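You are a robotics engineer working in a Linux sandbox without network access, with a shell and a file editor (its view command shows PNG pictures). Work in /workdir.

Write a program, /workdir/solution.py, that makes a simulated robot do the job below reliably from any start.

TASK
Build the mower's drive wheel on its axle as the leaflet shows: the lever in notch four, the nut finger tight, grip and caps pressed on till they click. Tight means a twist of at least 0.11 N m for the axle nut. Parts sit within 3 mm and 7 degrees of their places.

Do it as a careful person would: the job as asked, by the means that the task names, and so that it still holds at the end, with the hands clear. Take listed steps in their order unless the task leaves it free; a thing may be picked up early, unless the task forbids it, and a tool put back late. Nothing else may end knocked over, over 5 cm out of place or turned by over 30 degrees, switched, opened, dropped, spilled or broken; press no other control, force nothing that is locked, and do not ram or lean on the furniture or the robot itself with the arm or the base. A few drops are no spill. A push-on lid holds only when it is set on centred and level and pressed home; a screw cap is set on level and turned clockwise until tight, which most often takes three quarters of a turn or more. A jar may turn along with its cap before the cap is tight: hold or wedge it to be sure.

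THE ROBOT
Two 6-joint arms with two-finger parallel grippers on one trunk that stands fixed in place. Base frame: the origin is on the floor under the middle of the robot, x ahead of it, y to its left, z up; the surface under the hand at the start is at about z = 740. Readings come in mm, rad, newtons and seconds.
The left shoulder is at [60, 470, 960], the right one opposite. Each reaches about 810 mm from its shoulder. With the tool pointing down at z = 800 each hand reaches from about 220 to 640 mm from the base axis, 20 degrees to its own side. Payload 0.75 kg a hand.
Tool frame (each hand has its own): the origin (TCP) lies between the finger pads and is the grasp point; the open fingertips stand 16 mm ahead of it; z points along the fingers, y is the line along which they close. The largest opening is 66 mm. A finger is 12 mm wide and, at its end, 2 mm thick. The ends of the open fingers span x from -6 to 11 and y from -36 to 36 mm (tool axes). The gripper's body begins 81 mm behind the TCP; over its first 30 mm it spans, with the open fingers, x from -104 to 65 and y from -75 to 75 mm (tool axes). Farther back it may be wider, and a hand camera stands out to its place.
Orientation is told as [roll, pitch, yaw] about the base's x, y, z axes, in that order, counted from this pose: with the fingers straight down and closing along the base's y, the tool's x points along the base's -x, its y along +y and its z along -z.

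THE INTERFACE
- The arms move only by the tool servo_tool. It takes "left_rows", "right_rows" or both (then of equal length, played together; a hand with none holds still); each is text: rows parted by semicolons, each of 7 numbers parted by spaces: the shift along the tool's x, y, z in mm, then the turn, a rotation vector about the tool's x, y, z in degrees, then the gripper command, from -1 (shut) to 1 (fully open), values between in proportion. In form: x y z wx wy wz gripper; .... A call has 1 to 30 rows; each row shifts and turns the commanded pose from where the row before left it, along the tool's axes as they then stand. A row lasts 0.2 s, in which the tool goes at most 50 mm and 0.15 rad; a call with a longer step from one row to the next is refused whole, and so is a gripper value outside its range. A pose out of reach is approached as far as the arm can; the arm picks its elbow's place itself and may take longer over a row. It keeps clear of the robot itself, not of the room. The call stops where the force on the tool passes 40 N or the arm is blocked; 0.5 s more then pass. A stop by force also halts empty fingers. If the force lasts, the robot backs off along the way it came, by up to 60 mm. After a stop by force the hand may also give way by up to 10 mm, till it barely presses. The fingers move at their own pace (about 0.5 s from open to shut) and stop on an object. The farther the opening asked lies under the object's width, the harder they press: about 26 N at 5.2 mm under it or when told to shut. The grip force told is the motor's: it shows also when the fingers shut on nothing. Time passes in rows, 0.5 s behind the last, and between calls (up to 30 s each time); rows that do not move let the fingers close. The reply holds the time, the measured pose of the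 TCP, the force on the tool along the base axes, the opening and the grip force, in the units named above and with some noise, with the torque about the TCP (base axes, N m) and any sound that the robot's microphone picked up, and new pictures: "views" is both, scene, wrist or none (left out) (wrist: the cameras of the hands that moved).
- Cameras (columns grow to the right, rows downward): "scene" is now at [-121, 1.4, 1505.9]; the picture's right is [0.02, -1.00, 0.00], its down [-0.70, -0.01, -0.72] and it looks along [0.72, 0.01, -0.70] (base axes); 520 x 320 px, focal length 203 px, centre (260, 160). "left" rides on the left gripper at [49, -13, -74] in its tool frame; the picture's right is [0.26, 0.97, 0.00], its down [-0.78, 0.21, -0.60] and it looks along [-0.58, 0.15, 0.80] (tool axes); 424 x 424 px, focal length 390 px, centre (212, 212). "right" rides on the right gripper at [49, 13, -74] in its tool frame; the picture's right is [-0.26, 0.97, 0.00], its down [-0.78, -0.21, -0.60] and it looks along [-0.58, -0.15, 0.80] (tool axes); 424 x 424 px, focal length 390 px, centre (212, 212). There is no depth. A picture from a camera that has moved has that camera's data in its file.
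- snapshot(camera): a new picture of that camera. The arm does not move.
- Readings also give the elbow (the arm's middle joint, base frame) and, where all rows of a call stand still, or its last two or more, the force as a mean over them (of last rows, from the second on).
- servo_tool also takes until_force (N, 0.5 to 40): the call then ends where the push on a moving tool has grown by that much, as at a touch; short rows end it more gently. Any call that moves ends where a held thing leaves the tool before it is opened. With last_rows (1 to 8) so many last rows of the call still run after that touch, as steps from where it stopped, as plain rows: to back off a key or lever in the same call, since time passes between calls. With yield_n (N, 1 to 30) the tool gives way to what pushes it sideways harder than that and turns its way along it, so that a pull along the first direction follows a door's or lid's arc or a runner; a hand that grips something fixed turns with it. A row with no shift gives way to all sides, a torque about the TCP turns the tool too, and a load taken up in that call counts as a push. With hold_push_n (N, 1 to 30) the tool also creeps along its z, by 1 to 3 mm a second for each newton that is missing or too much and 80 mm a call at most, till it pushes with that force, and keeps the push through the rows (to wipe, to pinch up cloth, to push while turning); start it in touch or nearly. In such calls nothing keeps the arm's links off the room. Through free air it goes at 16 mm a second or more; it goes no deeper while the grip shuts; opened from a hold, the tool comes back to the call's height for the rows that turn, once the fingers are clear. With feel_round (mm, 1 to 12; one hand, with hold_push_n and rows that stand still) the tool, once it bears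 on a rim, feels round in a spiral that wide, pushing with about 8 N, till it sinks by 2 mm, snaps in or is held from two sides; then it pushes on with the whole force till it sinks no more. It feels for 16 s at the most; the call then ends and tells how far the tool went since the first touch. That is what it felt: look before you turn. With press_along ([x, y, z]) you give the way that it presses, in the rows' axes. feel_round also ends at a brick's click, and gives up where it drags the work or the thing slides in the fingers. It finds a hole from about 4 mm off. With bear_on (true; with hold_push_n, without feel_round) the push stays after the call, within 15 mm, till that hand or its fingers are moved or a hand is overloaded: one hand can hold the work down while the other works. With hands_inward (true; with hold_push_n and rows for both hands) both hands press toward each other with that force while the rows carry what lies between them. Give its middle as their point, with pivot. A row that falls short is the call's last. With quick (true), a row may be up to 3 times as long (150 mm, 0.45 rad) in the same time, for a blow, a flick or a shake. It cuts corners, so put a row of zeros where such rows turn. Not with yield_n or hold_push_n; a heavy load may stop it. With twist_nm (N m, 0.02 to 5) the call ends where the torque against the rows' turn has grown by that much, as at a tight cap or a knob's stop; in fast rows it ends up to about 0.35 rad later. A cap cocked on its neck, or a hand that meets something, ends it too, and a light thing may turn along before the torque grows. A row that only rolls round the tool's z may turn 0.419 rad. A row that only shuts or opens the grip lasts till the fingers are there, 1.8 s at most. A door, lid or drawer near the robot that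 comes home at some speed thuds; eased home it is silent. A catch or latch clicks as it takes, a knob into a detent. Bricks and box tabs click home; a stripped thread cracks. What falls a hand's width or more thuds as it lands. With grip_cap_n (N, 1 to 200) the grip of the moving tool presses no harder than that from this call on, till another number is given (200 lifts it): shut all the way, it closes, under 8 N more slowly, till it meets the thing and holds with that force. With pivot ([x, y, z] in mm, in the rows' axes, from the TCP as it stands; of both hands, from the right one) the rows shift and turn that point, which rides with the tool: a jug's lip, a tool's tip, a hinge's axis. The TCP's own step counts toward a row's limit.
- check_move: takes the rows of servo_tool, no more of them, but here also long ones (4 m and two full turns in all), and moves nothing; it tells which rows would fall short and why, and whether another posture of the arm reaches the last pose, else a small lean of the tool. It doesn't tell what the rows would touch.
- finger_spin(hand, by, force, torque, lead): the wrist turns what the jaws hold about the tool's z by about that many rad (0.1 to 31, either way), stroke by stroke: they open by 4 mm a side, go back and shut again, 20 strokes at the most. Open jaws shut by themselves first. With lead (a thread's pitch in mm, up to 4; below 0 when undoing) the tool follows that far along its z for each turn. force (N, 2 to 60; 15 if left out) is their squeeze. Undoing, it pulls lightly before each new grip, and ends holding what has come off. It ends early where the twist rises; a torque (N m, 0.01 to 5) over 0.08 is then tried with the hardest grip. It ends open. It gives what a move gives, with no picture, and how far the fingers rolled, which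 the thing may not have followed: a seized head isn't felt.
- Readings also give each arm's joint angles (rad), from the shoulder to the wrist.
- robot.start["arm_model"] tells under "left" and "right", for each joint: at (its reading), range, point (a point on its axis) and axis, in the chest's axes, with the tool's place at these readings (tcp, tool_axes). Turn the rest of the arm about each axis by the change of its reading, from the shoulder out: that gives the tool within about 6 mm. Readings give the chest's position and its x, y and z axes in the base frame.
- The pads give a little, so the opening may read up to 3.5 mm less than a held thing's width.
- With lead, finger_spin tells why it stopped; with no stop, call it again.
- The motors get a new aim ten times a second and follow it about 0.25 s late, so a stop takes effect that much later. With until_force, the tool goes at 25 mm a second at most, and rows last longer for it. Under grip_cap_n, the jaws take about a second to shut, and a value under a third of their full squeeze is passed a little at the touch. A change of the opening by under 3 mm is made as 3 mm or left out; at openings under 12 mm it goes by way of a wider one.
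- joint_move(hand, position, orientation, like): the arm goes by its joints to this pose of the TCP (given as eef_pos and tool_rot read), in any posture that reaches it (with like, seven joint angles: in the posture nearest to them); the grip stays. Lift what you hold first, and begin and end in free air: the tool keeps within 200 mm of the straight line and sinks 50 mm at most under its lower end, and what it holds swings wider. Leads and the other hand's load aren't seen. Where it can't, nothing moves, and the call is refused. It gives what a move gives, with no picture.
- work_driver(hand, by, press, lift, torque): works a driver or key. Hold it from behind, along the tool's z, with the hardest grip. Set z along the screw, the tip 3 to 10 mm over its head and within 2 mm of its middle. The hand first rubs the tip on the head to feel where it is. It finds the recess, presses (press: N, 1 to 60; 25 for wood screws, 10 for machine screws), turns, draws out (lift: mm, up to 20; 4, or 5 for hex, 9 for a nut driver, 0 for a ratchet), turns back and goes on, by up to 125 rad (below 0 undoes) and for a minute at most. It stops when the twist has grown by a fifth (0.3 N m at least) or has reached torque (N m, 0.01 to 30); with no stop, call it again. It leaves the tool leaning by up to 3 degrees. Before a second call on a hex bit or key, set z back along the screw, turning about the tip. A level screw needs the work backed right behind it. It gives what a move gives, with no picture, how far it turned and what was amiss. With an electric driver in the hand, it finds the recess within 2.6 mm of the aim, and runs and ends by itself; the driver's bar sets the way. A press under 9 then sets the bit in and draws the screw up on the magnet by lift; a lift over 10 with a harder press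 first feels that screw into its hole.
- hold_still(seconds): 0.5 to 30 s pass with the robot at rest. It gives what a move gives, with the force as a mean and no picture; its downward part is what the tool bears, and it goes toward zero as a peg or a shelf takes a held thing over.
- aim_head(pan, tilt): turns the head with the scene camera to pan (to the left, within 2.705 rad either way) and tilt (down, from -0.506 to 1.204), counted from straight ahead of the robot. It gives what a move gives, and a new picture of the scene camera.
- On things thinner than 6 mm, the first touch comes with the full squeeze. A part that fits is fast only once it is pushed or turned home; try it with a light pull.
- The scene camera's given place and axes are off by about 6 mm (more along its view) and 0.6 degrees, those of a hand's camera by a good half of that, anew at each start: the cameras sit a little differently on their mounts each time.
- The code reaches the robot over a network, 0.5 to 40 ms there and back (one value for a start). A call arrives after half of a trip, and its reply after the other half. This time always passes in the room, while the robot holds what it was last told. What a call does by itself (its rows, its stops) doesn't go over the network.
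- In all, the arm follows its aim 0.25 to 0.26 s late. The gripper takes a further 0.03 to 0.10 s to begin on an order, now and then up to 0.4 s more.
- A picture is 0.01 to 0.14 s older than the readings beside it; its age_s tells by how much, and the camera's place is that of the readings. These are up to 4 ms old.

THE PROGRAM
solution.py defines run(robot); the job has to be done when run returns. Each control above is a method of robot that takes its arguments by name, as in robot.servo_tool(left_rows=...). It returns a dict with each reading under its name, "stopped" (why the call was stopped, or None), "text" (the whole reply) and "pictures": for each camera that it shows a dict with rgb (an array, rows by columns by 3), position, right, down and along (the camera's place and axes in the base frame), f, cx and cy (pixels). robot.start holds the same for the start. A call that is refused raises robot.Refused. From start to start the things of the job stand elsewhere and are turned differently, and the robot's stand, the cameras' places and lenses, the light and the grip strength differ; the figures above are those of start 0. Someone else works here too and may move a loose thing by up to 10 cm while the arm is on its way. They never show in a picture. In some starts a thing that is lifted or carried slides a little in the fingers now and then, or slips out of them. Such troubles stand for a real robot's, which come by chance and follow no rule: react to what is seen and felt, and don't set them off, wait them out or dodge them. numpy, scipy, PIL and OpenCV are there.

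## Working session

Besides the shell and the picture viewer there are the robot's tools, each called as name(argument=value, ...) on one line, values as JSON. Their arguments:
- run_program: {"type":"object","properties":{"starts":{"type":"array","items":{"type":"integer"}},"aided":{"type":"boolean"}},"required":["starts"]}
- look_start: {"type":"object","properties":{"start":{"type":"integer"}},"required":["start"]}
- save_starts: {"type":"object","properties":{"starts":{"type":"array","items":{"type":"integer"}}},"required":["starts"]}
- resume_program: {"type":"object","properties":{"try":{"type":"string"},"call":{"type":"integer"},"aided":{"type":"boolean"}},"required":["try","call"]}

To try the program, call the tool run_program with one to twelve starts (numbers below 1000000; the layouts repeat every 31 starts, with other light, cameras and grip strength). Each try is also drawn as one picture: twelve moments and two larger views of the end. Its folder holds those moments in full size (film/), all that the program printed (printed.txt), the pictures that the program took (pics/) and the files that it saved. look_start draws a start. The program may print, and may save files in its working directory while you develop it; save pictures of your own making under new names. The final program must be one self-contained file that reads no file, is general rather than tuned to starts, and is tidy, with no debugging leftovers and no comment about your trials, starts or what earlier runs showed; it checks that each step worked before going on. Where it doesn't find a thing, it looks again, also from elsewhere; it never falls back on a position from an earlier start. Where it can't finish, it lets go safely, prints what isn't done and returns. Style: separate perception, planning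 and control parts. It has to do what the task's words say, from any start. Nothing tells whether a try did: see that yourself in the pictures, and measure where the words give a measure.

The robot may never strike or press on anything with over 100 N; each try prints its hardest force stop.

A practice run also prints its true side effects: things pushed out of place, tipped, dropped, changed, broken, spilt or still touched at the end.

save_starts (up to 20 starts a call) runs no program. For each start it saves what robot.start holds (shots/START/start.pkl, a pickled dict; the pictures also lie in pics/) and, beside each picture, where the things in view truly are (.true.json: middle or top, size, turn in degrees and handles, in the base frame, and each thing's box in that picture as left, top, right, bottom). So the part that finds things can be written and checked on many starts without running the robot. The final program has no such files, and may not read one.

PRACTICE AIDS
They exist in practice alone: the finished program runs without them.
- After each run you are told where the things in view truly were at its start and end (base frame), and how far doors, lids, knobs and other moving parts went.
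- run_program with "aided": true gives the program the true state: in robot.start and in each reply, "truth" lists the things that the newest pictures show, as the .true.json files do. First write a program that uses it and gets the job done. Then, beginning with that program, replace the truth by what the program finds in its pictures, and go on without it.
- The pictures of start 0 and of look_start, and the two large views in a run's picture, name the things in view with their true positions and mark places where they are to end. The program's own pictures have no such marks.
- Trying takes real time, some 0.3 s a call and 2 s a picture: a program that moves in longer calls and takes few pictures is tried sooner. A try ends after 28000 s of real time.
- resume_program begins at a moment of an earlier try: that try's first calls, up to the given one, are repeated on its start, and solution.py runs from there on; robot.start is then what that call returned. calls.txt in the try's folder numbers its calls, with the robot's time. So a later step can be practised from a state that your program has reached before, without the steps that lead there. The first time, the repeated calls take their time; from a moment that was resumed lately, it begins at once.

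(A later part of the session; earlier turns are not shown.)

```bash
cd /workdir && cat src/30_find.py src/35_bench.py | head -c 29900
```

```text
# ====================================================================== perception: finding things

FAINT, DOUBTFUL, SURE = 0.33, 0.45, 0.62


def chroma(rgb):
    """Red and blue against green, which shadows leave nearly unchanged."""
    logs = np.log(rgb.astype(np.float32) + 4)
    return logs[..., (0, 2)] - logs[..., 1:2]


def spot_fixture(view):
    """The fixture's rough pose in a picture of the scene camera, by its red plate; None if it doesn't show."""
    cell, half = 4.0, 36
    x, y = np.meshgrid(np.arange(120, 850, cell), np.arange(-600, 600, cell))
    red = sample(chroma(view.rgb), view.project(np.stack([x, y, np.full_like(x, TABLE + PLATE_TOP)], -1)))[..., 0]
    red = np.clip((red - np.median(red) - 0.1) / 0.25, 0, 1).astype(np.float32)
    foot, best = np.array(FOOT), (0.5, None)
    for angle in np.radians(np.arange(0, 360, 4)):
        plate, below = np.zeros((2, 2 * half + 1, 2 * half + 1), np.uint8)
        for mask, outline in ((plate, PLATE), (below, foot)):
            cv2.fillPoly(mask, [np.round(outline @ turn_z(angle)[:2, :2].T / cell + half).astype(np.int32)], 1)
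        around = cv2.dilate(plate | below, np.ones((7, 7), np.uint8)) - (plate | below)
        score = cv2.filter2D(red, -1, plate / plate.sum() - around / around.sum())
        at = np.unravel_index(np.argmax(score), score.shape)
        if score[at] > best[0]:
            best = score[at], pose([x[at], y[at], TABLE], turn_z(angle))
    return best[1]


def spot_board(view, fixture):
    """The pose of the leaflet's board behind the fixture, by its outline; None if it doesn't show."""
    sides = [line_samples(a, b, 15) for a, b in zip(BOARD, np.roll(BOARD, -1, 0))]
    points, tangents = (np.vstack(column) for column in zip(*sides))
    x, y = grid(np.arange(-200, 201, 5), np.arange(150, 351, 5))
    best = FAINT, None
    for turn in np.radians(np.arange(-21, 22, 1.5)):
        poses = fixture @ pose(np.c_[x, y, 0 * x], turn_z(turn))
        middle = poses[len(poses) // 2]
        ways = direction_bins(view.normals(carry(middle, points), tangents @ middle[:3, :3].T))
        u, v = np.moveaxis(np.clip(view.project(carry(poses, points)), 0, view.size - 1).astype(int), -1, 0)
        scores = view.edge_maps[ways, v, u].mean(1)
        if scores.max() > best[0]:
            best = scores.max(), poses[np.argmax(scores)]
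    note("  board", best[0])  #D
    return best[1]


def fit_fixture(view, T, reach):
    """The fixture's pose in a hand's picture, where it shows up to `reach` pixels from T."""
    fits = []
    for angle in (0, -0.07, 0.07) if reach > 30 else (0,):
        start = seek(view, FIXTURE, nudged(T, np.r_[0, 0, 0, 0, 0, angle]), reach)
        fits.append(fit_edges(view, FIXTURE, start, weights(10, 10, 10, 0.05, 0.05, 0.05), reaches=(9, 6, 4, 3, 2, 1.5)))
    return max(fits, key=lambda fit: fit.support)


class Overhead:
    """A hand's picture laid flat as if seen from straight above, in cells of 1 mm, to search it for outlines."""

    SPAN, BORDER, UNSEEN = 460, 150, 25

    def __init__(self, view, taken):
        self.view, self.taken, self.levels, self.rooms = view, taken, {}, {}
        corner = view.on_level(view.centre, TABLE)[:2] - self.SPAN / 2
        x, y = np.meshgrid(*(start + np.arange(self.SPAN) for start in corner))
        self.cells = np.stack([x, y, np.full_like(x, TABLE)], -1)

    def maps(self, level):
        """The edge maps of the plane at this height, from 0 to 255."""
        if level not in self.levels:
            pixels = self.view.project(self.cells + level * UP)
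            maps = (255 * edge_maps(sample(self.view.tone, pixels))).astype(np.uint8)
            maps[:, sample(self.view.openness, pixels) < 5] = self.UNSEEN
            self.levels[level] = np.pad(maps, ((0, 0), (self.BORDER,) * 2, (self.BORDER,) * 2),
                                        constant_values=self.UNSEEN)
        return self.levels[level]

    def room(self, floor):
        if floor not in self.rooms:
            self.rooms[floor] = has_room(self.cells[2::4, 2::4], floor, self.taken).repeat(2, 0).repeat(2, 1)
        return self.rooms[floor]

    def match(self, cells, levels, ways):
        total = np.zeros((self.SPAN // 2,) * 2, np.uint16)
        for (x, y), level, way in zip(cells + self.BORDER, levels, ways):
            total += self.maps(level)[way, y:y + self.SPAN:2, x:x + self.SPAN:2]
        return total / np.float32(255 * len(ways))

    def places(self, rest, count, least=0.22):
        """The poses at which the picture matches the part's outline best."""
        room, found = self.room(rest.floor), []
        if not room.any():
            return found
        turns, outlines = outlines_of(rest)
        scores = [self.match(*outline) for outline in outlines]
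        score, best = np.max(scores, axis=0) * room, np.argmax(scores, axis=0)
        while len(found) < count and score.max() > least:
            y, x = np.unravel_index(np.argmax(score), score.shape)
            found.append(pose(self.cells[2 * y, 2 * x], turn_z(turns[best[y, x]])))
            cv2.circle(score, (int(x), int(y)), int(rest.kind.radius), 0, -1)
        return found


@cache
def outlines_of(rest):
    """A part's distinct turns, and its outline from above in each: cells, their heights, their normals' directions."""
    eye, on_its_side = np.array([0.1, 0, 5000]), abs(rest.frame[2, 2]) < 0.5
    points, tangents = rest.shape.edges(np.eye(4), eye, 1.0)
    shown = np.isinf(rest.shape.hit(np.eye(4), points, unit(eye - points))) & (abs(tangents[:, 2]) < 0.8)
    shown &= points[:, 2] > rest.floor + 7 if on_its_side else abs(points[:, 2] - rest.level) < 4.5
    thin = np.flatnonzero(shown)[::1 + shown.sum() // 90]
    points, normals = points[thin], np.cross(tangents[thin], UP)
    levels = 4 * np.round((points[:, 2] if on_its_side else np.full(len(thin), rest.level)) / 4)
    arc_step = 9.0 if rest.kind.wide else 3.0
    count = max(1, math.ceil(rest.period * np.linalg.norm(points[:, :2], axis=1).max() / arc_step))
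    turns = np.arange(count) * rest.period / count
    return turns, [(np.round(points @ R.T)[:, :2].astype(int), levels, direction_bins(normals @ R.T))
                   for R in turn_z(turns)]


def table_tint(view):
    tints = chroma(view.rgb[::4, ::4])[view.openness[::4, ::4] > 3]
    green = tints[(tints[:, 0] < -0.06) & (tints[:, 1] < 0.05)]
    return np.median(green, axis=0) if len(green) > 300 else np.array([-0.35, -0.18])


def shows_table(view, points):
    """Which points show the table's green, and which of them are in the open at all."""
    pixels = view.project(points)
    tint = chroma(sample(view.rgb, pixels)) - table_tint(view)
    in_open = sample(view.openness, pixels) > 4
    return in_open & (abs(tint) < (0.16, 0.2)).all(-1), in_open


def covered_colours(view, kind, T, bodies=()):
    """The colours of some of the pixels that a part would cover."""
    pixels = np.clip(view.project(carry(T, kind.shape.edges(T, view.eye, 3.0)[0])), 0, view.size)
    pixels = np.transpose(grid(*np.linspace(pixels.min(0), pixels.max(0), 24).T))
    rays = view.rays(pixels)
    depth = kind.shape.hit(T, view.eye, rays)
    shown = np.isfinite(depth) & (sample(view.openness, pixels) > 2)
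    for shape, place in bodies:
        shown &= shape.hit(place, view.eye, rays) > depth - 1
    return sample(view.rgb, pixels)[shown]


def off_colour(view, kind, T):
    """How far the colour of the pixels that a part would cover is from the part's."""
    colours = covered_colours(view, kind, T)
    if len(colours) < 10:
        return 1.0
    tint = chroma(colours.mean(0)) - table_tint(view)
    least, most = np.reshape(kind.tint, (2, 2)).T
    return norm(tint - np.clip(tint, least, most))


def seal_evidence(view, kind, T, bodies):
    """Rings on one axle have much the same edges; but a bearing shows its red seal, and the steel washer hides it."""
    telling = kind is BEARING or kind is STEEL_WASHER and T[2, 3] < TABLE + SHOULDER + 2.5
    colours = covered_colours(view, kind, T, bodies) if telling else []
    if len(colours) < 10:
        return 0.0
    red = np.mean(chroma(colours)[:, 0] - table_tint(view)[0] > 0.7)
    return np.interp(red, (0.03, 0.18), (-0.3, 0)) if kind is BEARING else np.interp(red, (0.08, 0.2), (0.1, -0.2))


def turned_to_hole(view, T):
    """The shield at T, turned to where the picture shows its outer hole; None if that doesn't show."""
    angles, turns = np.radians(np.arange(0, 360, 15)), np.radians(np.arange(0, 360, 1.5))
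    outward = np.c_[np.cos(angles), np.sin(angles), 0 * angles]
    poses = T @ pose(R=turn_z(turns))
    points = carry(poses, 10.45 * outward + (SHAFT_X, 0, 2)).reshape(-1, 3)
    tangents = (np.cross(UP, outward) @ np.swapaxes(poses[:, :3, :3], 1, 2)).reshape(-1, 3)
    pixels = view.project(points)
    u, v = np.clip(pixels, 0, view.size - 1).astype(int).T
    match = view.edge_maps[direction_bins(view.normals(points, tangents)), v, u] * (view.openness[v, u] > 2)
    match = match.reshape(len(turns), -1).mean(1)
    best = np.argmax(match)
    rival = match[abs(wrap(turns - turns[best])) > 0.3].max()
    note("    hole", round(match[best], 2), round(rival, 2), round(57.3 * wrap(turns[best])))  #D
    return poses[best] if match[best] > max(0.2, 1.6 * rival) else None


def green_around(view, rest, T):
    """The share of a part's near surroundings that shows the table."""
    points = carry(T, footprint(rest.bulk, 9, 8.0))
    points = points[np.min([bulk.placed(T).gaps(points) for bulk in rest.bulk], axis=0) > 5]
    green, in_open = shows_table(view, points[view.unhidden(points, [(rest.shape, T)])])
    return (green.sum() + 2) / (in_open.sum() + 2)


@dataclass(eq=False)
class Find:
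    """A part as one picture shows it."""
    rest: Rest
    view: HandView
    fit: Fit
    score: float = 0.0

    def is_like(self, other):
        return other.rest is self.rest and norm((other.fit.pose - self.fit.pose)[:3, 3]) < 10

    @property
    def bulk(self):
        return [bulk.placed(self.fit.pose) for bulk in self.rest.bulk]


def examine(view, rest, T, reach=5, bodies=(), least_share=0.7):
    """How well a picture bears out a part lying within `reach` pixels of T."""
    seen, top = (carry(place, rest.level * UP) for place in (seek(view, rest.shape, T, reach, bodies, stride=1), T))
    start = shifted(T, view.on_level(view.project(seen), top[2]) - top)
    refine = partial(fit_edges, view, rest.shape, prior=weights(3, 3, 1, 0.01, 0.01, 0.15), bodies=bodies,
                     reaches=(5, 3, 2, 1.5) if rest.kind.wide else (2.5, 1.5))
    fit = refine(start)
    if fit.support < FAINT:
        return Find(rest, view, fit)
    turned = turned_to_hole(view, fit.pose) if rest.kind is SHIELD else fit.pose
    if rest.kind is SHIELD and turned is not None:
        fit = refine(turned)
    score = (min(fit.support, fit.weakest + 0.2) - off_colour(view, rest.kind, fit.pose @ rest.frame)
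             - 0.5 * max(0, least_share - share_in_sight(view, rest.shape, fit.pose, bodies))
             - (0.05 if rest.floor else 0.5 * max(0, 0.5 - green_around(view, rest, fit.pose))))
    return Find(rest, view, fit, score if turned is not None else min(score, DOUBTFUL + 0.06))


def has_room(places, floor, taken):
    """Which places of the table keep off the room already taken; on a higher floor, something must bear them."""
    def gaps(bulks, height):
        return reduce(np.minimum, (bulk.gaps(places + height * UP) for bulk in bulks), np.full(places.shape[:-1], np.inf))

    if not floor:
        return gaps(taken, 0) > 4
    return (gaps([bulk for bulk in taken if abs(bulk.top - TABLE - floor) < 3], 0) < 0) & (gaps(taken, floor + 9) > 4)


class Search:
    """What the pictures show of some wanted kinds of part, outside the room already taken."""

    def __init__(self, wanted, rests, taken):
        self.wanted, self.rests, self.taken = wanted, rests, taken
        self.finds, self.checks = [], []

    def scan(self, view):
        overhead = Overhead(view, self.taken)
        finds = [examine(view, rest, T) for rest in self.rests for T in overhead.places(rest, 2 if rest.kind.wide else 5)]
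        self.finds += [find for find in finds if find.score > DOUBTFUL]

    def check(self, find, view):
        """Puts a find to the test of a close view."""
        closer = examine(view, find.rest, find.fit.pose, 14, least_share=0.3)
        note("  closer", find.rest.kind.name, find.rest.frame[2, 2:].round(), find.fit.pose[:2, 3], round(find.score, 2), round(closer.score, 2))  #D
        show(view, [(find.rest.shape, closer.fit.pose)])  #D
        self.checks.append((find, closer.score))
        self.finds += [closer] * (closer.score > FAINT + 0.05)

    def verdicts(self, find):
        return [score for checked, score in self.checks if find.is_like(checked)]

    def standing(self, find):
        return np.mean([find.score, *self.verdicts(find)])

    def best(self):
        """The best finds that keep off each other, at most one for each part that is wanted."""
        chosen, wanted, taken = [], list(self.wanted), list(self.taken)
        for find in sorted(self.finds, key=lambda find: -self.standing(find) - 0.15 * find.rest.kind.wide):
            if (find.rest.kind in wanted and self.standing(find) > DOUBTFUL - 0.03
                    and has_room(find.fit.pose[:3, 3], find.rest.floor, taken)):
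                chosen.append(find)
                wanted.remove(find.rest.kind)
                taken += find.bulk
        return chosen


# ====================================================================== perception: what is where

class Part:
    """A loose part."""

    def __init__(self, rest, T):
        self.kind, self.rest = rest.kind, rest
        self.mark = Mark(pose((*T[:2, 3], TABLE), turn_z(heading(T))))
        self.failed_grasps = []

    @property
    def pose(self):
        return self.mark.pose @ self.rest.frame

    @property
    def middle(self):
        return carry(self.mark.pose, self.rest.middle)

    @property
    def bulk(self):
        return [bulk.placed(self.mark.pose) for bulk in self.rest.bulk]


class Bench:
    """The fixture with what is built on it, the loose parts, and the stretch of table known to be there.

    `built` holds, for each step whose part is on its shaft, that part's pose in the fixture's frame.
    """

    CELL = 20.0

    def __init__(self, gauges, fixture, board):
        self.survey = Survey(gauges)
        self.fixture = Mark(fixture, weights(15, 15, 0.1, 0.0005, 0.0005, 0.1))
        self.board = board
        self.parts, self.stands, self.built = [], [], {}
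        x, y = grid(np.arange(-210, 351, self.CELL), np.arange(-520, 521, self.CELL))
        cells = fixture[:3, 3] + np.c_[x, y, 0 * x]
        self.cells = cells[(np.min([bulk.gaps(cells) for bulk in self.obstacles()], axis=0) > 0) & (cells[:, 0] < 780)]
        self.is_table = np.zeros(len(self.cells), bool)

    def obstacles(self, *without):
        """The room that everything takes, but for some parts or steps.

        The board was seen by the scene camera alone, and is as far off as the fixture was in that picture.
        """
        frame = self.fixture.pose
        board = shifted(self.board, (frame - self.fixture.expected)[:3, 3])
        bulks = OWN_STAND + [BOARD_BULK.placed(board)] + [bulk.placed(frame) for bulk in FIXTURE_BULK + OFF_LIMITS]
        bulks += [bulk.placed(frame @ T) for step, T in self.built.items() if step not in without
                  for bulk in step.kind.bulk]
        return bulks + [bulk for part in self.parts + self.stands if part not in without for bulk in part.bulk]

    def assembly(self, *without):
        """The built parts as bodies that may hide something."""
        return [(step.kind.shape, self.fixture.pose @ T) for step, T in self.built.items() if step not in without]

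    def bodies(self, without=None):
        return [(FIXTURE, self.fixture.pose), *self.assembly(without),
                *((part.rest.shape, part.mark.pose) for part in self.parts if part is not without
                  and part.kind.height > 30)]

    def missing(self):
        kinds = [step.kind for step in STEPS if step not in self.built]
        for part in self.parts:
            if part.kind in kinds:
                kinds.remove(part.kind)
        return kinds

    def seat(self, step):
        """A step's seat in the fixture's frame; the grip goes where the lever has truly come to lie."""
        if step.kind is GRIP:
            return pose((*carry(self.built[STEPS[0]], (LEVER_POST, 0, 0))[:2], step.seat[2, 3]))
        return step.seat

    def sight_fixture(self, view, at_work, in_hand=()):
        """The fixture's pose as this picture has it; once the wheel is home and hides it, the wheel tells."""
        wheel = [step for step in self.built if step.kind is WHEEL and step is not at_work]
        shape = Shape(*FIXTURE.solids, *(Placed(WHEEL.shape, self.built[step]) for step in wheel))
        fit = fit_edges(view, shape, self.fixture.pose, weights(0.5, 0.5, 0.3, 0.002, 0.002, 0.003),
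                        bodies=[*self.assembly(*wheel), *in_hand])
        note("  fixture", round(fit.support, 2), fit.count, offset(fit.pose, self.fixture.pose) * (1, 1, 1, 57, 57, 57))  #D
        return fit.pose if fit.support > 0.5 and fit.count > 60 else self.fixture.pose

    def note_table(self, view):
        self.is_table |= shows_table(view, self.cells)[0] & in_good_sight(view.camera, view, self.cells)

    def note(self, part, find):
        self.survey.add(find.view, part.mark, find.fit, min(80, 2 * part.kind.radius))

    def admit(self, find, others=()):
        part = Part(find.rest, find.fit.pose)
        self.parts.append(part)
        for other in {find, *others}:
            gap = offset(other.fit.pose, find.fit.pose)
            if other.rest is find.rest and norm(gap[:3]) < 5 and (abs(gap[5]) < 0.1 or not find.rest.period):
                self.note(part, other)
        self.is_table |= np.min([bulk.gaps(self.cells) for bulk in part.bulk], axis=0) < self.CELL
        return part

    def remove(self, part, taken=False):
        self.parts.remove(part)
        if part.rest.stays and taken:
            self.stands.append(part)

    def confirm(self, part, view, reach=8):
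        """Whether the picture shows the part where it was; if so, the picture refines its place."""
        find = examine(view, part.rest, part.mark.pose, reach, self.bodies(part), least_share=0.2)
        note('  confirm', round(find.fit.support, 2), round(find.score, 2), offset(find.fit.pose, part.mark.pose)[:3])  #D
        show(view, [(part.rest.shape, find.fit.pose)])  #D
        moved = offset(find.fit.pose, part.mark.pose)
        if find.score < np.interp(norm(moved[:3]), (2, 4), (FAINT, DOUBTFUL + 0.05)):
            return False
        if part.kind.keyed and abs(moved[5]) > 0.2:
            return False
        self.note(part, find)
        self.survey.solve()
        return True


def in_good_sight(camera, view, cells):
    """Which cells of the table a camera at this pose shows well, if its fingers stand as in `view`."""
    local = carry(inverse(camera), cells)
    depth, away = np.maximum(local[:, 2], 1), np.linalg.norm(local, axis=1)
    open_by = sample(view.openness, local[:, :2] / depth[:, None] * view.focal + view.centre)
    return (open_by > 18 * view.focal / depth) & (away < 430) & (camera[2, 3] - TABLE > 0.64 * away)


def fit_held(view, kind, expected, bodies=()):
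    """The pose of a part in the fingers; it may have slid, or tipped about the line on which they close."""
    frame = block_diag(*[view.tool[:3, :3]] * 2)
    prior = frame @ weights(1.2, 0.6, 1.2, 0.015, 0.03, 0.015) @ frame.T
    pivot = view.tool @ pose((3, 0, 14))
    own_turn = np.r_[0, 0, 0, expected[:3, 2]]
    if kind.period and kind is not NUT:
        prior -= 0.98 * np.outer(prior @ own_turn, prior @ own_turn) / (own_turn @ prior @ own_turn)
    best = fit_edges(view, kind.shape, expected, prior, bodies=bodies, reaches=(8, 5, 3, 2, 1.5))
    for enough, tips in ((SURE, [0, -8, 8, -18, 18, -30, 30]), (DOUBTFUL, [-42, 42, -54, 54, -66, 66, -80, 80])):
        for tip in np.radians(tips if best.support < enough else []):
            start = seek(view, kind.shape, pivot @ pose(R=turn_y(tip)) @ inverse(pivot) @ expected, 30, bodies)
            fit = fit_edges(view, kind.shape, start, prior / 9, bodies=bodies)
            if fit.support > best.support + 0.04:
                best = fit
    return best


def fit_built(view, kind, seat, highest, bodies):
    """The pose of a part that is on its shaft, anywhere from its seat up to `highest` above it, level or cocked."""
    turns = np.arange(4) * kind.period / 4 if kind.period and not kind.keyed else [0.0]
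    rises, best = np.arange(0, highest + 1, 2.0), Fit(seat)
    level = [[shifted(seat, rise * UP) @ pose(R=turn_z(turn)) for turn in turns] for rise in rises]
    middle = pose(kind.height * UP * (0.9 if kind is WHEEL else 0.5))
    angles = [0.11] if kind.wide else [0.25] + [0.8] * kind.flat
    tilts = [middle @ pose(R=rotation((*axis, 0))) @ inverse(middle) for angle in angles for axis in arc(angle, 0, 315, 8)]
    cocked = [[shifted(seat, rise * UP) @ tilt for tilt in tilts] for rise in rises[1::2]]
    for groups, spread, handicap in ((level, 0.4, 0), (cocked, 1.2, 0.07)):
        prior = weights(spread, spread, 3, 0.06, 0.06, 0.1)
        for starts in groups:
            if best.support > SURE + 0.08 - handicap:
                break
            for start in starts:
                fit = fit_edges(view, kind.shape, start, prior, bodies=bodies,
                                reaches=(9, 6, 3, 1.5) if kind.wide and handicap else (4, 2.5, 1.5))
                if fit.support - handicap > best.support + 0.02:
                    best = replace(fit, support=fit.support - handicap)
    return best


def fit_nut(view, T, bodies):
    """The pose of the nut, level on its thread at about T and turned any way."""
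    fits = [fit_edges(view, NUT.shape, T @ pose(R=turn_z(turn)), weights(0.5, 0.5, 0.8, 0.003, 0.003, 0.2),
                      bodies=bodies) for turn in (0, FLAT / 3, -FLAT / 3)]
    return max(fits, key=lambda fit: fit.support)
```

```bash
cd /workdir && cat src/60_scout.py src/14_things.py | head -c 29900
```

```text
# ====================================================================== control: looking round

class Scout:
    """Moves the cameras to find the fixture and the parts, and keeps the arms off each other."""

    def __init__(self, rig):
        self.rig, self.bench, self.busy = rig, None, None
        self.surveyed = False

    def obstacles(self, without=None):
        """Till the table has been searched, any spot of it may hold something as high as the axle."""
        unknown = [] if self.surveyed else [Block(oblong(0, 900, -900, 900), TABLE + AXLE_TOP)]
        return unknown + (self.bench.obstacles(without) if self.bench else [])

    def travel(self, arm, goal, load=np.zeros((0, 3)), picture=False):
        arm.state_aim()
        points, room = hand_points(arm.opening, arm.width)
        way = route(arm.linkage, arm.joints, goal, np.vstack([points, load]), np.r_[room, np.full(len(load), 3.0)],
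                    self.obstacles(), step=30 if len(load) else 40)
        if not arm.follow(way, picture=picture):
            raise Trouble(f"the {arm.side} arm was stopped on its way: {arm.stop}")

    def park(self, arm):
        self.travel(arm, arm.linkage.joints(pose(arm.linkage.shoulder + (200, 0, 10), tool_axes(0))))
        self.busy = None

    def use(self, side):
        """The arm of that side, with the other one out of its way."""
        if self.busy not in (None, side):
            self.park(self.rig.arms[self.busy])
        self.busy = side
        return self.rig.arms.get(side)

    def look_from(self, side, q):
        arm = self.use(side)
        if arm.opening < OPENING and clearance(arm.tool[None], *hand_points(OPENING), self.obstacles())[0] < 3:
            self.travel(arm, q)
        arm.opening = OPENING
        self.travel(arm, q, picture=True)
        return arm.view()

    def look_at(self, target, slant=0.7, other_than=()):
        """A close view of a point, about `slant` off plumb, from none of the places given."""
        options = []
        for side, arm in self.rig.arms.items():
            q, slants, distances = viewpoints(arm.gauge, target, (150, 185, 220), self.obstacles())
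            costs = (3 * abs(slants - slant) + distances / 150 + 0.5 * strain(q) + (side != self.busy)
                     + abs((q - arm.joints) * JOINT_ARMS).max(1) / 400 * (side == self.busy))
            for eye in other_than:
                costs += 3 * (np.linalg.norm((arm.linkage.tool(q) @ arm.gauge.mount)[:, :3, 3] - eye, axis=1) < 110)
            options += [(costs.min(), side, q[np.argmin(costs)])] if len(q) else []
        if not options:
            raise Trouble("no camera can be brought to look at the work")
        return self.look_from(*min(options, key=lambda option: option[0])[1:])

    def inspect(self, step, least):
        """Notes how a step's part sits on its shaft, or that no picture bears it out there by more than `least`.

        Returns the pictures that it took.
        """
        bench, kind, views = self.bench, step.kind, []
        seat, best = bench.seat(step), (least, None)
        bench.built.setdefault(step, seat)
        spot = (95, 0, LEVER_THICKNESS) if kind is LEVER else (0, 0, kind.height)
        for _ in range(3):
            view = self.look_at(carry(bench.fixture.pose @ seat, spot), other_than=[view.eye for view in views])
            views.append(view)
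            fixture, bodies = bench.sight_fixture(view, step), bench.bodies(step)
            fit = fit_built(view, kind, fixture @ seat, step.depth + 2, bodies)
            score = fit.support + seal_evidence(view, kind, fit.pose, bodies)
            note("  built", kind.name, round(fit.support, 2), round(score, 2), fit.count, offset(fit.pose, fixture @ seat) * (1, 1, 1, 57, 57, 57))  #D
            show(view, [(kind.shape, fit.pose), (FIXTURE, fixture)])  #D
            truth(self.rig, kind.name)  #D
            keep('built', view, step, fixture @ seat, bench, self.rig)  #D
            if score > best[0]:
                best = score, inverse(fixture) @ fit.pose
            if best[0] > SURE:
                break
        if best[1] is None:
            del bench.built[step]
        else:
            bench.built[step] = best[1]
        return views

    def find_fixture(self):
        for arm in self.rig.arms.values():
            arm.sync()
            self.park(arm)
        for pan, tilt in ((0, 0.85), (0.3, 0.7), (-0.3, 0.7), (0, 1.05)):
            view = View(self.rig.call("aim_head", pan=pan, tilt=tilt)["pictures"]["scene"])
            fixture = spot_fixture(view)
            board = None if fixture is None else spot_board(view, fixture)
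            if board is not None:
                self.bench = Bench([arm.gauge for arm in self.rig.arms.values()], fixture, board)
                return
        raise Trouble("the fixture with the axle and the leaflet are nowhere to be seen")

    def calibrate(self, side):
        """Learns an arm's errors from pictures of the fixture, taken in postures that differ widely."""
        gauge, bench, views = self.rig.arms[side].gauge, self.bench, []
        q, slant, distance = viewpoints(gauge, carry(bench.fixture.pose, (15, 0, 30)), (240, 280, 320), self.obstacles())
        first = q[np.argmin(slant + 0.2 * strain(q) + 0.3 * abs(q[:, 5]) - distance / 100)]
        for count in (8, 5):
            for posture in spread_out(q[slant < max(0.95, slant.min() + 0.3)], first, count):
                view = self.look_from(side, posture)
                fit = fit_fixture(view, bench.fixture.pose, 90 if not views else 45 if len(views) < 4 else 16)
                note("  fixture", side, round(fit.support, 2), offset(fit.pose, bench.fixture.pose)[:3])  #D
                if fit.support > 0.55:
                    bench.survey.add(view, bench.fixture, fit, 200)
                    bench.survey.solve()
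                    views.append(view)
            if len(views) >= 7:
                return views
            first = q[np.argmin(slant + 0.5 * abs(abs(q[:, 5]) - 0.8))]
        raise Trouble(f"the {side} hand's camera does not make out the fixture")

    def look_closer(self, search, find):
        eyes = [other.view.eye for other in search.finds if find.is_like(other)]
        view = self.look_at(carry(find.fit.pose, find.rest.middle), 0.6 if search.verdicts(find) else 0.3, eyes)
        search.check(find, view)
        return view

    def hunt(self, views=(), near=None):
        """Searches the table for the parts that are not located.

        For parts that have been lost, it begins at `near`. These may lie in any way, so each gets two close views.
        """
        bench, wanted, lost = self.bench, self.bench.missing(), near is not None
        rests = ways_to_lie(wanted) if lost else [rest for rest in LAID_OUT if rest.kind in wanted]
        search = Search(wanted, rests, bench.obstacles())
        worth = 1 / (1 + (np.linalg.norm(bench.cells - near, axis=1) / 70) ** 4) if lost else np.ones(len(bench.cells))
        plan = SearchPlan([arm.gauge for arm in self.rig.arms.values()], bench.cells, worth, self.obstacles())
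        views, chosen = list(views), []
        for _ in range(70):
            doubtful = [find for find in chosen if (lost or search.standing(find) < SURE) and len(search.verdicts(find)) < 2]
            if len(chosen) == len(wanted) and not doubtful:
                break
            if views:
                view = views.pop()
                view.place()
                if not lost and plan.gain(view) < 0.02 * worth.sum():
                    continue
            elif doubtful and (len(chosen) == len(wanted) or plan.round):
                view = self.look_closer(search, doubtful[0])
            else:
                choice = plan.next_view(self.busy, self.rig.arms[self.busy or "left"].joints)
                if choice is None:
                    break
                view = self.look_from(*choice)
            plan.tick_off(view)
            bench.note_table(view)
            search.scan(view)
            chosen = search.best()
            note("  hunt", len(chosen), "of", len(wanted), "left", plan.left())  #D
        if lost: note("  rivals", sorted({(round(search.standing(f), 2), round(f.score, 2), int(round(f.rest.frame[2, 2])), f.rest.floor, *f.fit.pose[:2, 3].round().tolist()) for f in search.finds}, reverse=True)[:12])  #D
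        for find in chosen:
            part = bench.admit(find, search.finds)
            note("  found", part.kind.name, round(find.score, 2), part.rest.frame[2, 2:].round(), part.middle, round(math.degrees(heading(part.mark.pose))))  #D
        bench.survey.solve(3)
        self.surveyed = True


# ====================================================================== the things of the job

# The fixture's frame: origin on the table under the axle, x toward the middle notch.
PLATE_TOP, PEG_TOP, SHAFT_STEP, SHAFT_TOP, SHOULDER, AXLE_TOP, SHAFT_X = 18.0, 27.1, 51.6, 57.6, 80.0, 95.2, -42.0
PLATE = np.vstack([arc(119.8, -33.7, 33.7, 9), arc(14.0, 42.2, 114.5, 6, (78.4, 71.0)),
                   arc(25.9, 114.5, 245.5, 13, (-48.1, 0)), arc(14.0, -114.5, -42.2, 6, (78.4, -71.0))])
FOOT = oblong(-91.9, 52.2, -61.9, 61.9)
PEGS = arc(107.9, -40, 40, 6)
FIXTURE = Shape(
    Slab(PLATE, 14.5, PLATE_TOP), Slab(FOOT, 0, 5.7, underside=False),
    *(Turned([(4.95, PLATE_TOP), (4.95, 24.7), (3.4, PEG_TOP), (0, PEG_TOP)], peg) for peg in PEGS),
    Turned([(6.2, PLATE_TOP), (6.2, 78.7), (4.9, SHOULDER), (4.9, 93.5), (3.65, AXLE_TOP), (0, AXLE_TOP)]),
    Turned([(5.9, PLATE_TOP), (5.9, 50.2), (4.4, SHAFT_STEP), (4.4, 56.4), (3.5, SHAFT_TOP), (0, SHAFT_TOP)],
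           (SHAFT_X, 0), faint=(0,)),
    Turned([(13.7, PLATE_TOP), (13.7, 25.5), (10.5, 25.5), (10.5, PLATE_TOP)], (SHAFT_X, 0), faint=(3,)))
FIXTURE_BULK = [Block(PLATE, PLATE_TOP), Block(FOOT, 10), Round(6.3, AXLE_TOP), Round(6, SHAFT_TOP, (SHAFT_X, 0)),
                Round(13.8, 25.5, (SHAFT_X, 0)), *(Round(5, PEG_TOP, peg) for peg in PEGS)]
# Far to the sides the table is not searched, so anything may stand there.
OFF_LIMITS = [Block(oblong(620, 1200, -250, 450), 90), Block(oblong(-1200, -620, -250, 450), 90)]
# The leaflet's board leans back from the middle of its lower edge.
BOARD = np.array([(-210, 0, 0), (210, 0, 0), (210, 152, 266), (-210, 152, 266)], float)
BOARD_BULK = Block(oblong(-222, 222, -21, 205), 270, [(0, -0.868, 0.496, -18)])
OWN_STAND = [Block(oblong(-300, 187, -650, 650), 836), Round(65, 1020, (60, 470)), Round(65, 1020, (60, -470))]

OPENING = 66.0
# Cross sections of a finger in the tool's frame: z, the span of x, and the span of y outside the opening.
FINGER = ((16.3, -1.9, 8.2, 0, 1.8), (-40, -21.6, 19.6, 5.2, 25.7), (-50, -25, 23.5, 6, 27), (-62, -25, 23.5, 7, 27))


def finger_shape(opening):
    return Shape(*(Wedge([(x, side * (opening / 2 + y), z) for z, x0, x1, y0, y1 in FINGER
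                          for x in (x0, x1) for y in (y0, y1)]) for side in (-1, 1)))


@dataclass(eq=False)
class Kind:
    """A kind of part. Its frame has the origin in the middle of its underside as built in, and z along its bore."""
    name: str
    shape: Shape
    radius: float
    height: float
    level: float              # the height of the edges that show best from above
    tint: tuple               # least and most red, least and most blue, against the table's colour
    width: float              # across the place where it is held
    low: float                # how far down the fingertips may come
    at: float = 0.0           # where along x it is held
    sides: int = 0            # from how many sides it can be held; 0 for any
    period: float = 0.0       # the least turn about z after which it looks the same; 0 if it is round
    reversible: bool = False
    bulk: list = None

    def __post_init__(self):
        self.bulk = self.bulk or [Round(self.radius, self.height)]

    @property
    def keyed(self):
        return self.period == TURN

    @property
    def flat(self):
        return self.height < 4

    @property
    def wide(self):
        return self.radius > 50


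@dataclass(eq=False)
class Rest:
    """A way for a part to lie on the table: `frame` is its pose above a point of the table."""
    kind: Kind
    frame: np.ndarray
    shape: Shape
    level: float
    period: float
    bulk: list
    stays: bool = False       # the bulk is a stand's, which stays when the part is taken
    floor: float = 0.0        # the height of what it lies on, if that is the work itself

    @property
    def lying(self):
        return bool(self.frame[2, 2] < 0.5)

    @property
    def inverted(self):
        return bool(self.frame[2, 2] < -0.5)

    @property
    def middle(self):
        return np.r_[self.bulk[len(self.bulk) // 2].at, self.level]


def ring(radius, bore, height, chamfer=0.0):
    top = [(radius, height), (bore, height)]
    if chamfer:
        top = [(radius, height - chamfer), (radius - chamfer, height), (bore + chamfer, height), (bore, height - chamfer)]
    return Shape(Turned([(radius, 0), *top, (bore, 0), (radius, 0)], faint=(len(top) + 2,)))


def teeth(count, flank):
    tooth = np.array([(r, -half) for r, half in flank] + list(flank[::-1]))
    return np.vstack([tooth @ turn_z(TURN * i / count)[:2, :2].T for i in range(count)])


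GREY, BRASS = (0.05, 0.45, -0.1, 0.35), (0.2, 0.8, -1.2, -0.2)
LEVER_POST, LEVER_THICKNESS = 133.3, 7.6
LEVER = Kind(
    "height lever",
    Shape(Slab(np.vstack([arc(14.05, 40, 320, 17), arc(9.05, -90, 90, 9, (133.7, 0))]), 0, LEVER_THICKNESS, [(0, 0, 6.5)]),
          Turned([(4.4, LEVER_THICKNESS), (4.4, 24.9), (3.6, 25.7), (0, 25.7)], (LEVER_POST, 0))),
    143, 26, 7.6, GREY, width=18.1, low=1.0, at=20, sides=2, period=TURN,
    bulk=[Round(14, 7.6), Block(oblong(0, 143, -9, 9), 7.6), Round(4.5, 26, (LEVER_POST, 0))])
LEVER_BY_POST = replace(LEVER, width=8.8, low=11, at=LEVER_POST, sides=0)
BUSHING = Kind("bronze bushing", ring(9.87, 6.17, 15.9, 0.7), 10, 16, 16, BRASS, width=20, low=8.5, reversible=True)
SHIELD = Kind(
    "dust shield",
    Shape(Slab(arc(57.1, 0, 352.5, 48), 0, 2, [(SHAFT_X, 0, 10.45), (0, 0, 6.55)]),
          Turned([(10.65, 2), (10.65, 14.6), (6.55, 14.6), (6.55, 0)], faint=(3,))),
    57, 15, 2, GREY, width=21.5, low=4.5, period=TURN, bulk=[Round(57, 2), Round(10.8, 15)])
GRIP = Kind(
    "lever grip",
    Shape(Turned([(4.4, 19), (4.4, 1.2), (5.6, 0), (10, 0), (11.05, 1.05), (11.05, 24), (7, 28.2), (0, 28.2)], faint=(0,))),
    11, 28, 26, (0.15, 0.8, -2, -0.1), width=22, low=9)
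BEARING = Kind(
    "ball bearing",
    Shape(Turned([(13.8, 0), (13.8, 8.5), (11.9, 8.5), (8.85, 8.5), (6.55, 8.5), (6.55, 0), (13.8, 0)], faint=(6,))),
    14, 8.7, 8.5, (0.35, 0.9, -0.1, 0.3), width=28, low=3.5, reversible=True)
BRONZE_WASHER = Kind("bronze washer", ring(11.85, 6.45, 2.9), 12, 3, 3, BRASS, width=24, low=-2, reversible=True)
SLEEVE = Kind("spacer sleeve", ring(8.4, 6.45, 19.7), 8.5, 20, 20, (0, 0.33, -0.1, 0.3), width=17, low=9, reversible=True)
GEAR = Kind(
    "pinion gear", Shape(Slab(teeth(14, [(11.3, 1.3), (13.85, 1.25), (15.6, 0.45)]), 0, 13.9, [(0, 0, 6.2)])),
    15.7, 14, 14, GREY, width=31, low=4, period=TURN / 14, reversible=True)
PINION_CAP = Kind(
    "pinion cap", Shape(Turned([(4.5, 6), (4.5, 0), (8.5, 0), (8.5, 7.4), (7.85, 8.5), (0, 8.5)], faint=(0,))),
    8.5, 8.4, 8, (-0.6, 0.2, 0.3, 1.2), width=17, low=1.8)
WHEEL = Kind(
    "drive wheel",
    Shape(Turned([(87, 0), (93, 6), (93, 34), (87, 41), (61.5, 41), (58, 41), (58, 33), (18.65, 33), (18.65, 45),
                  (14.1, 45), (14.1, 39), (8.9, 39), (8.9, 0)], faint=(0, 1, 2, 3, 12))),
    94, 46, 41, GREY, width=37.3, low=37, bulk=[Round(94, 42, inner=57), Round(94, 35), Round(18.7, 45.5)])
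STEEL_WASHER = Kind("steel washer", ring(10.75, 5.65, 2.25), 11, 2.3, 2, GREY, width=22, low=-2.2, reversible=True)
NUT = Kind("axle nut", Shape(Slab(arc(9.6, 0, 300, 6), 0, 9.8, [(0, 0, 5.25)])), 9.8, 10, 10, BRASS,
           width=17, low=1.5, sides=6, period=TURN / 6, reversible=True)
HUB_CAP = Kind(
    "hub cap", Shape(Turned([(19, 30), (19, 0), (22.9, 0), (22.9, 33.6), (19.9, 36.7), (0, 36.7)], faint=(0,))),
    23, 37, 35, (0.7, 3, -0.4, 0.5), width=46, low=23)


def resting(kind, frame, level, period, bulk, floor=0.0):
    return Rest(kind, frame, Shape(*kind.shape.solids, frame=frame), level, period, bulk, floor=floor)


@cache
def upright(kind):
    return resting(kind, np.eye(4), kind.level, kind.period, kind.bulk)


@cache
def upside_down(kind):
    return resting(kind, pose(kind.height * UP, turn_x(math.pi)), kind.height, kind.period, kind.bulk)


@cache
def on_side(kind):
    """A round part on its side; one with teeth or corners stands on two of them."""
    axis = kind.radius * math.cos(kind.period / 2)
    frame = pose((-kind.height / 2, 0, axis), turn_y(math.pi / 2) @ turn_z(kind.period / 2))
    bulk = [Block(oblong(-kind.height / 2, kind.height / 2, -kind.radius, kind.radius), 2 * axis)]
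    return resting(kind, frame, axis + 2, TURN, bulk)


@cache
def lever_on_edge(side):
    frame = pose((0, side * LEVER_THICKNESS / 2, 14), turn_y(0.037) @ turn_x(side * math.pi / 2))
    bulk = [Round(5, 28), Block(oblong(-14, 143, -4, 4), 24), Round(9, 14, (LEVER_POST, -13 * side))]
    return resting(LEVER, frame, 20, TURN, bulk)


def on_stand(kind, neck, peg):
    seat = 14.0
    stand = Turned([(16.9, -seat), (16.9, 3.3 - seat), (neck, 3.3 - seat), (neck, 0), (peg, 0), (peg, 3.7),
                    (peg - 1.05, 5), (0, 5)], faint=(4,))
    frame = pose(seat * UP)
    return Rest(kind, frame, Shape(stand, *kind.shape.solids, frame=frame), seat + kind.height, 0.0,
                [Round(17, 3.5), Round(neck, seat + 5)], stays=True)


LAID_OUT = [upright(kind) for kind in (WHEEL, SHIELD, LEVER, HUB_CAP, BEARING, GEAR, BUSHING, SLEEVE, PINION_CAP, NUT)]
LAID_OUT += [on_side(GRIP), on_stand(BRONZE_WASHER, 8.1, 5.65), on_stand(STEEL_WASHER, 7.45, 4.7)]


@cache
def raised(rest, floor):
    lift = pose(floor * UP)
    return resting(rest.kind, lift @ rest.frame, rest.level + floor, rest.period,
                   [bulk.placed(lift) for bulk in rest.bulk], floor)


def ways_to_lie(kinds):
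    """How parts may lie that have been moved or have fallen: on the table, the plate, the shield or the wheel."""
    kinds = list(dict.fromkeys(kinds))
    small = [kind for kind in kinds if not kind.wide]
    rests = [upright(kind) for kind in kinds] + [on_side(kind) for kind in small]
    rests += [upside_down(kind) for kind in small if not kind.reversible]
    rests += [raised(rest, floor) for rest in rests if not rest.kind.wide for floor in (PLATE_TOP, 28.0, 63.3, 71.3)]
    rests += [lever_on_edge(side) for side in (-1, 1) if LEVER in kinds]
    return rests + [rest for rest in LAID_OUT if rest.stays and rest.kind in kinds]


@dataclass(eq=False)
class Step:
    """One part of the leaflet, with its seat in the fixture's frame."""
    kind: Kind
    seat: np.ndarray
    ledges: tuple             # the heights of its underside at which it meets something unless it is well centred
    key: float = None         # the height at which it meets something unless it is turned right
    tamp: float = None        # the opening with which the fingertips can press it home
    short: float = 0.0        # how far above its seat the fingers let it go
    tight: bool = False       # it goes home only under pressure
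    clicks: bool = False

    @property
    def depth(self):
        """How far above its seat the part is clear of its shaft."""
        return (self.ledges[0] if self.seat[:2, 3].any() else AXLE_TOP) - self.seat[2, 3]


NOTCH_FOUR = turn_z(math.radians(-16))
THREAD_PITCH, FLAT = 1.5, TURN / 6
ON_AXLE, ON_SHAFT = (AXLE_TOP, SHOULDER), (SHAFT_TOP, SHAFT_STEP)
STEPS = [
    Step(LEVER, pose((0, 0, PLATE_TOP), NOTCH_FOUR), ON_AXLE, key=PEG_TOP),
    Step(BUSHING, pose((SHAFT_X, 0, PLATE_TOP)), ON_SHAFT, tamp=14, short=6, tight=True),
    Step(SHIELD, pose((0, 0, 26)), ON_AXLE, key=34),
    Step(GRIP, pose(NOTCH_FOUR @ (LEVER_POST, 0, 26)), (44,), tamp=0, short=1.5, tight=True, clicks=True),
    Step(BEARING, pose((0, 0, 41)), ON_AXLE, tamp=19, short=34, tight=True),
    Step(BRONZE_WASHER, pose((SHAFT_X, 0, 34)), ON_SHAFT, tamp=16, short=1),
    Step(SLEEVE, pose((0, 0, 50)), ON_AXLE, short=1),
    Step(GEAR, pose((SHAFT_X, 0, 37)), ON_SHAFT),
    Step(PINION_CAP, pose((SHAFT_X, 0, SHAFT_STEP)), (SHAFT_TOP,), tamp=0, short=1.5, tight=True, clicks=True),
    Step(WHEEL, pose((0, 0, 30.3)), (AXLE_TOP, 70), key=45),
    Step(BEARING, pose((0, 0, 70)), ON_AXLE, tamp=18, short=5, tight=True),
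    Step(STEEL_WASHER, pose((0, 0, 80)), (AXLE_TOP,), tamp=14, short=12.5),
    Step(NUT, pose((0, 0, 82.4)), (AXLE_TOP,), short=10),
    Step(HUB_CAP, pose((0, 0, 64)), (75,), tamp=0, short=2, tight=True, clicks=True),
]
```

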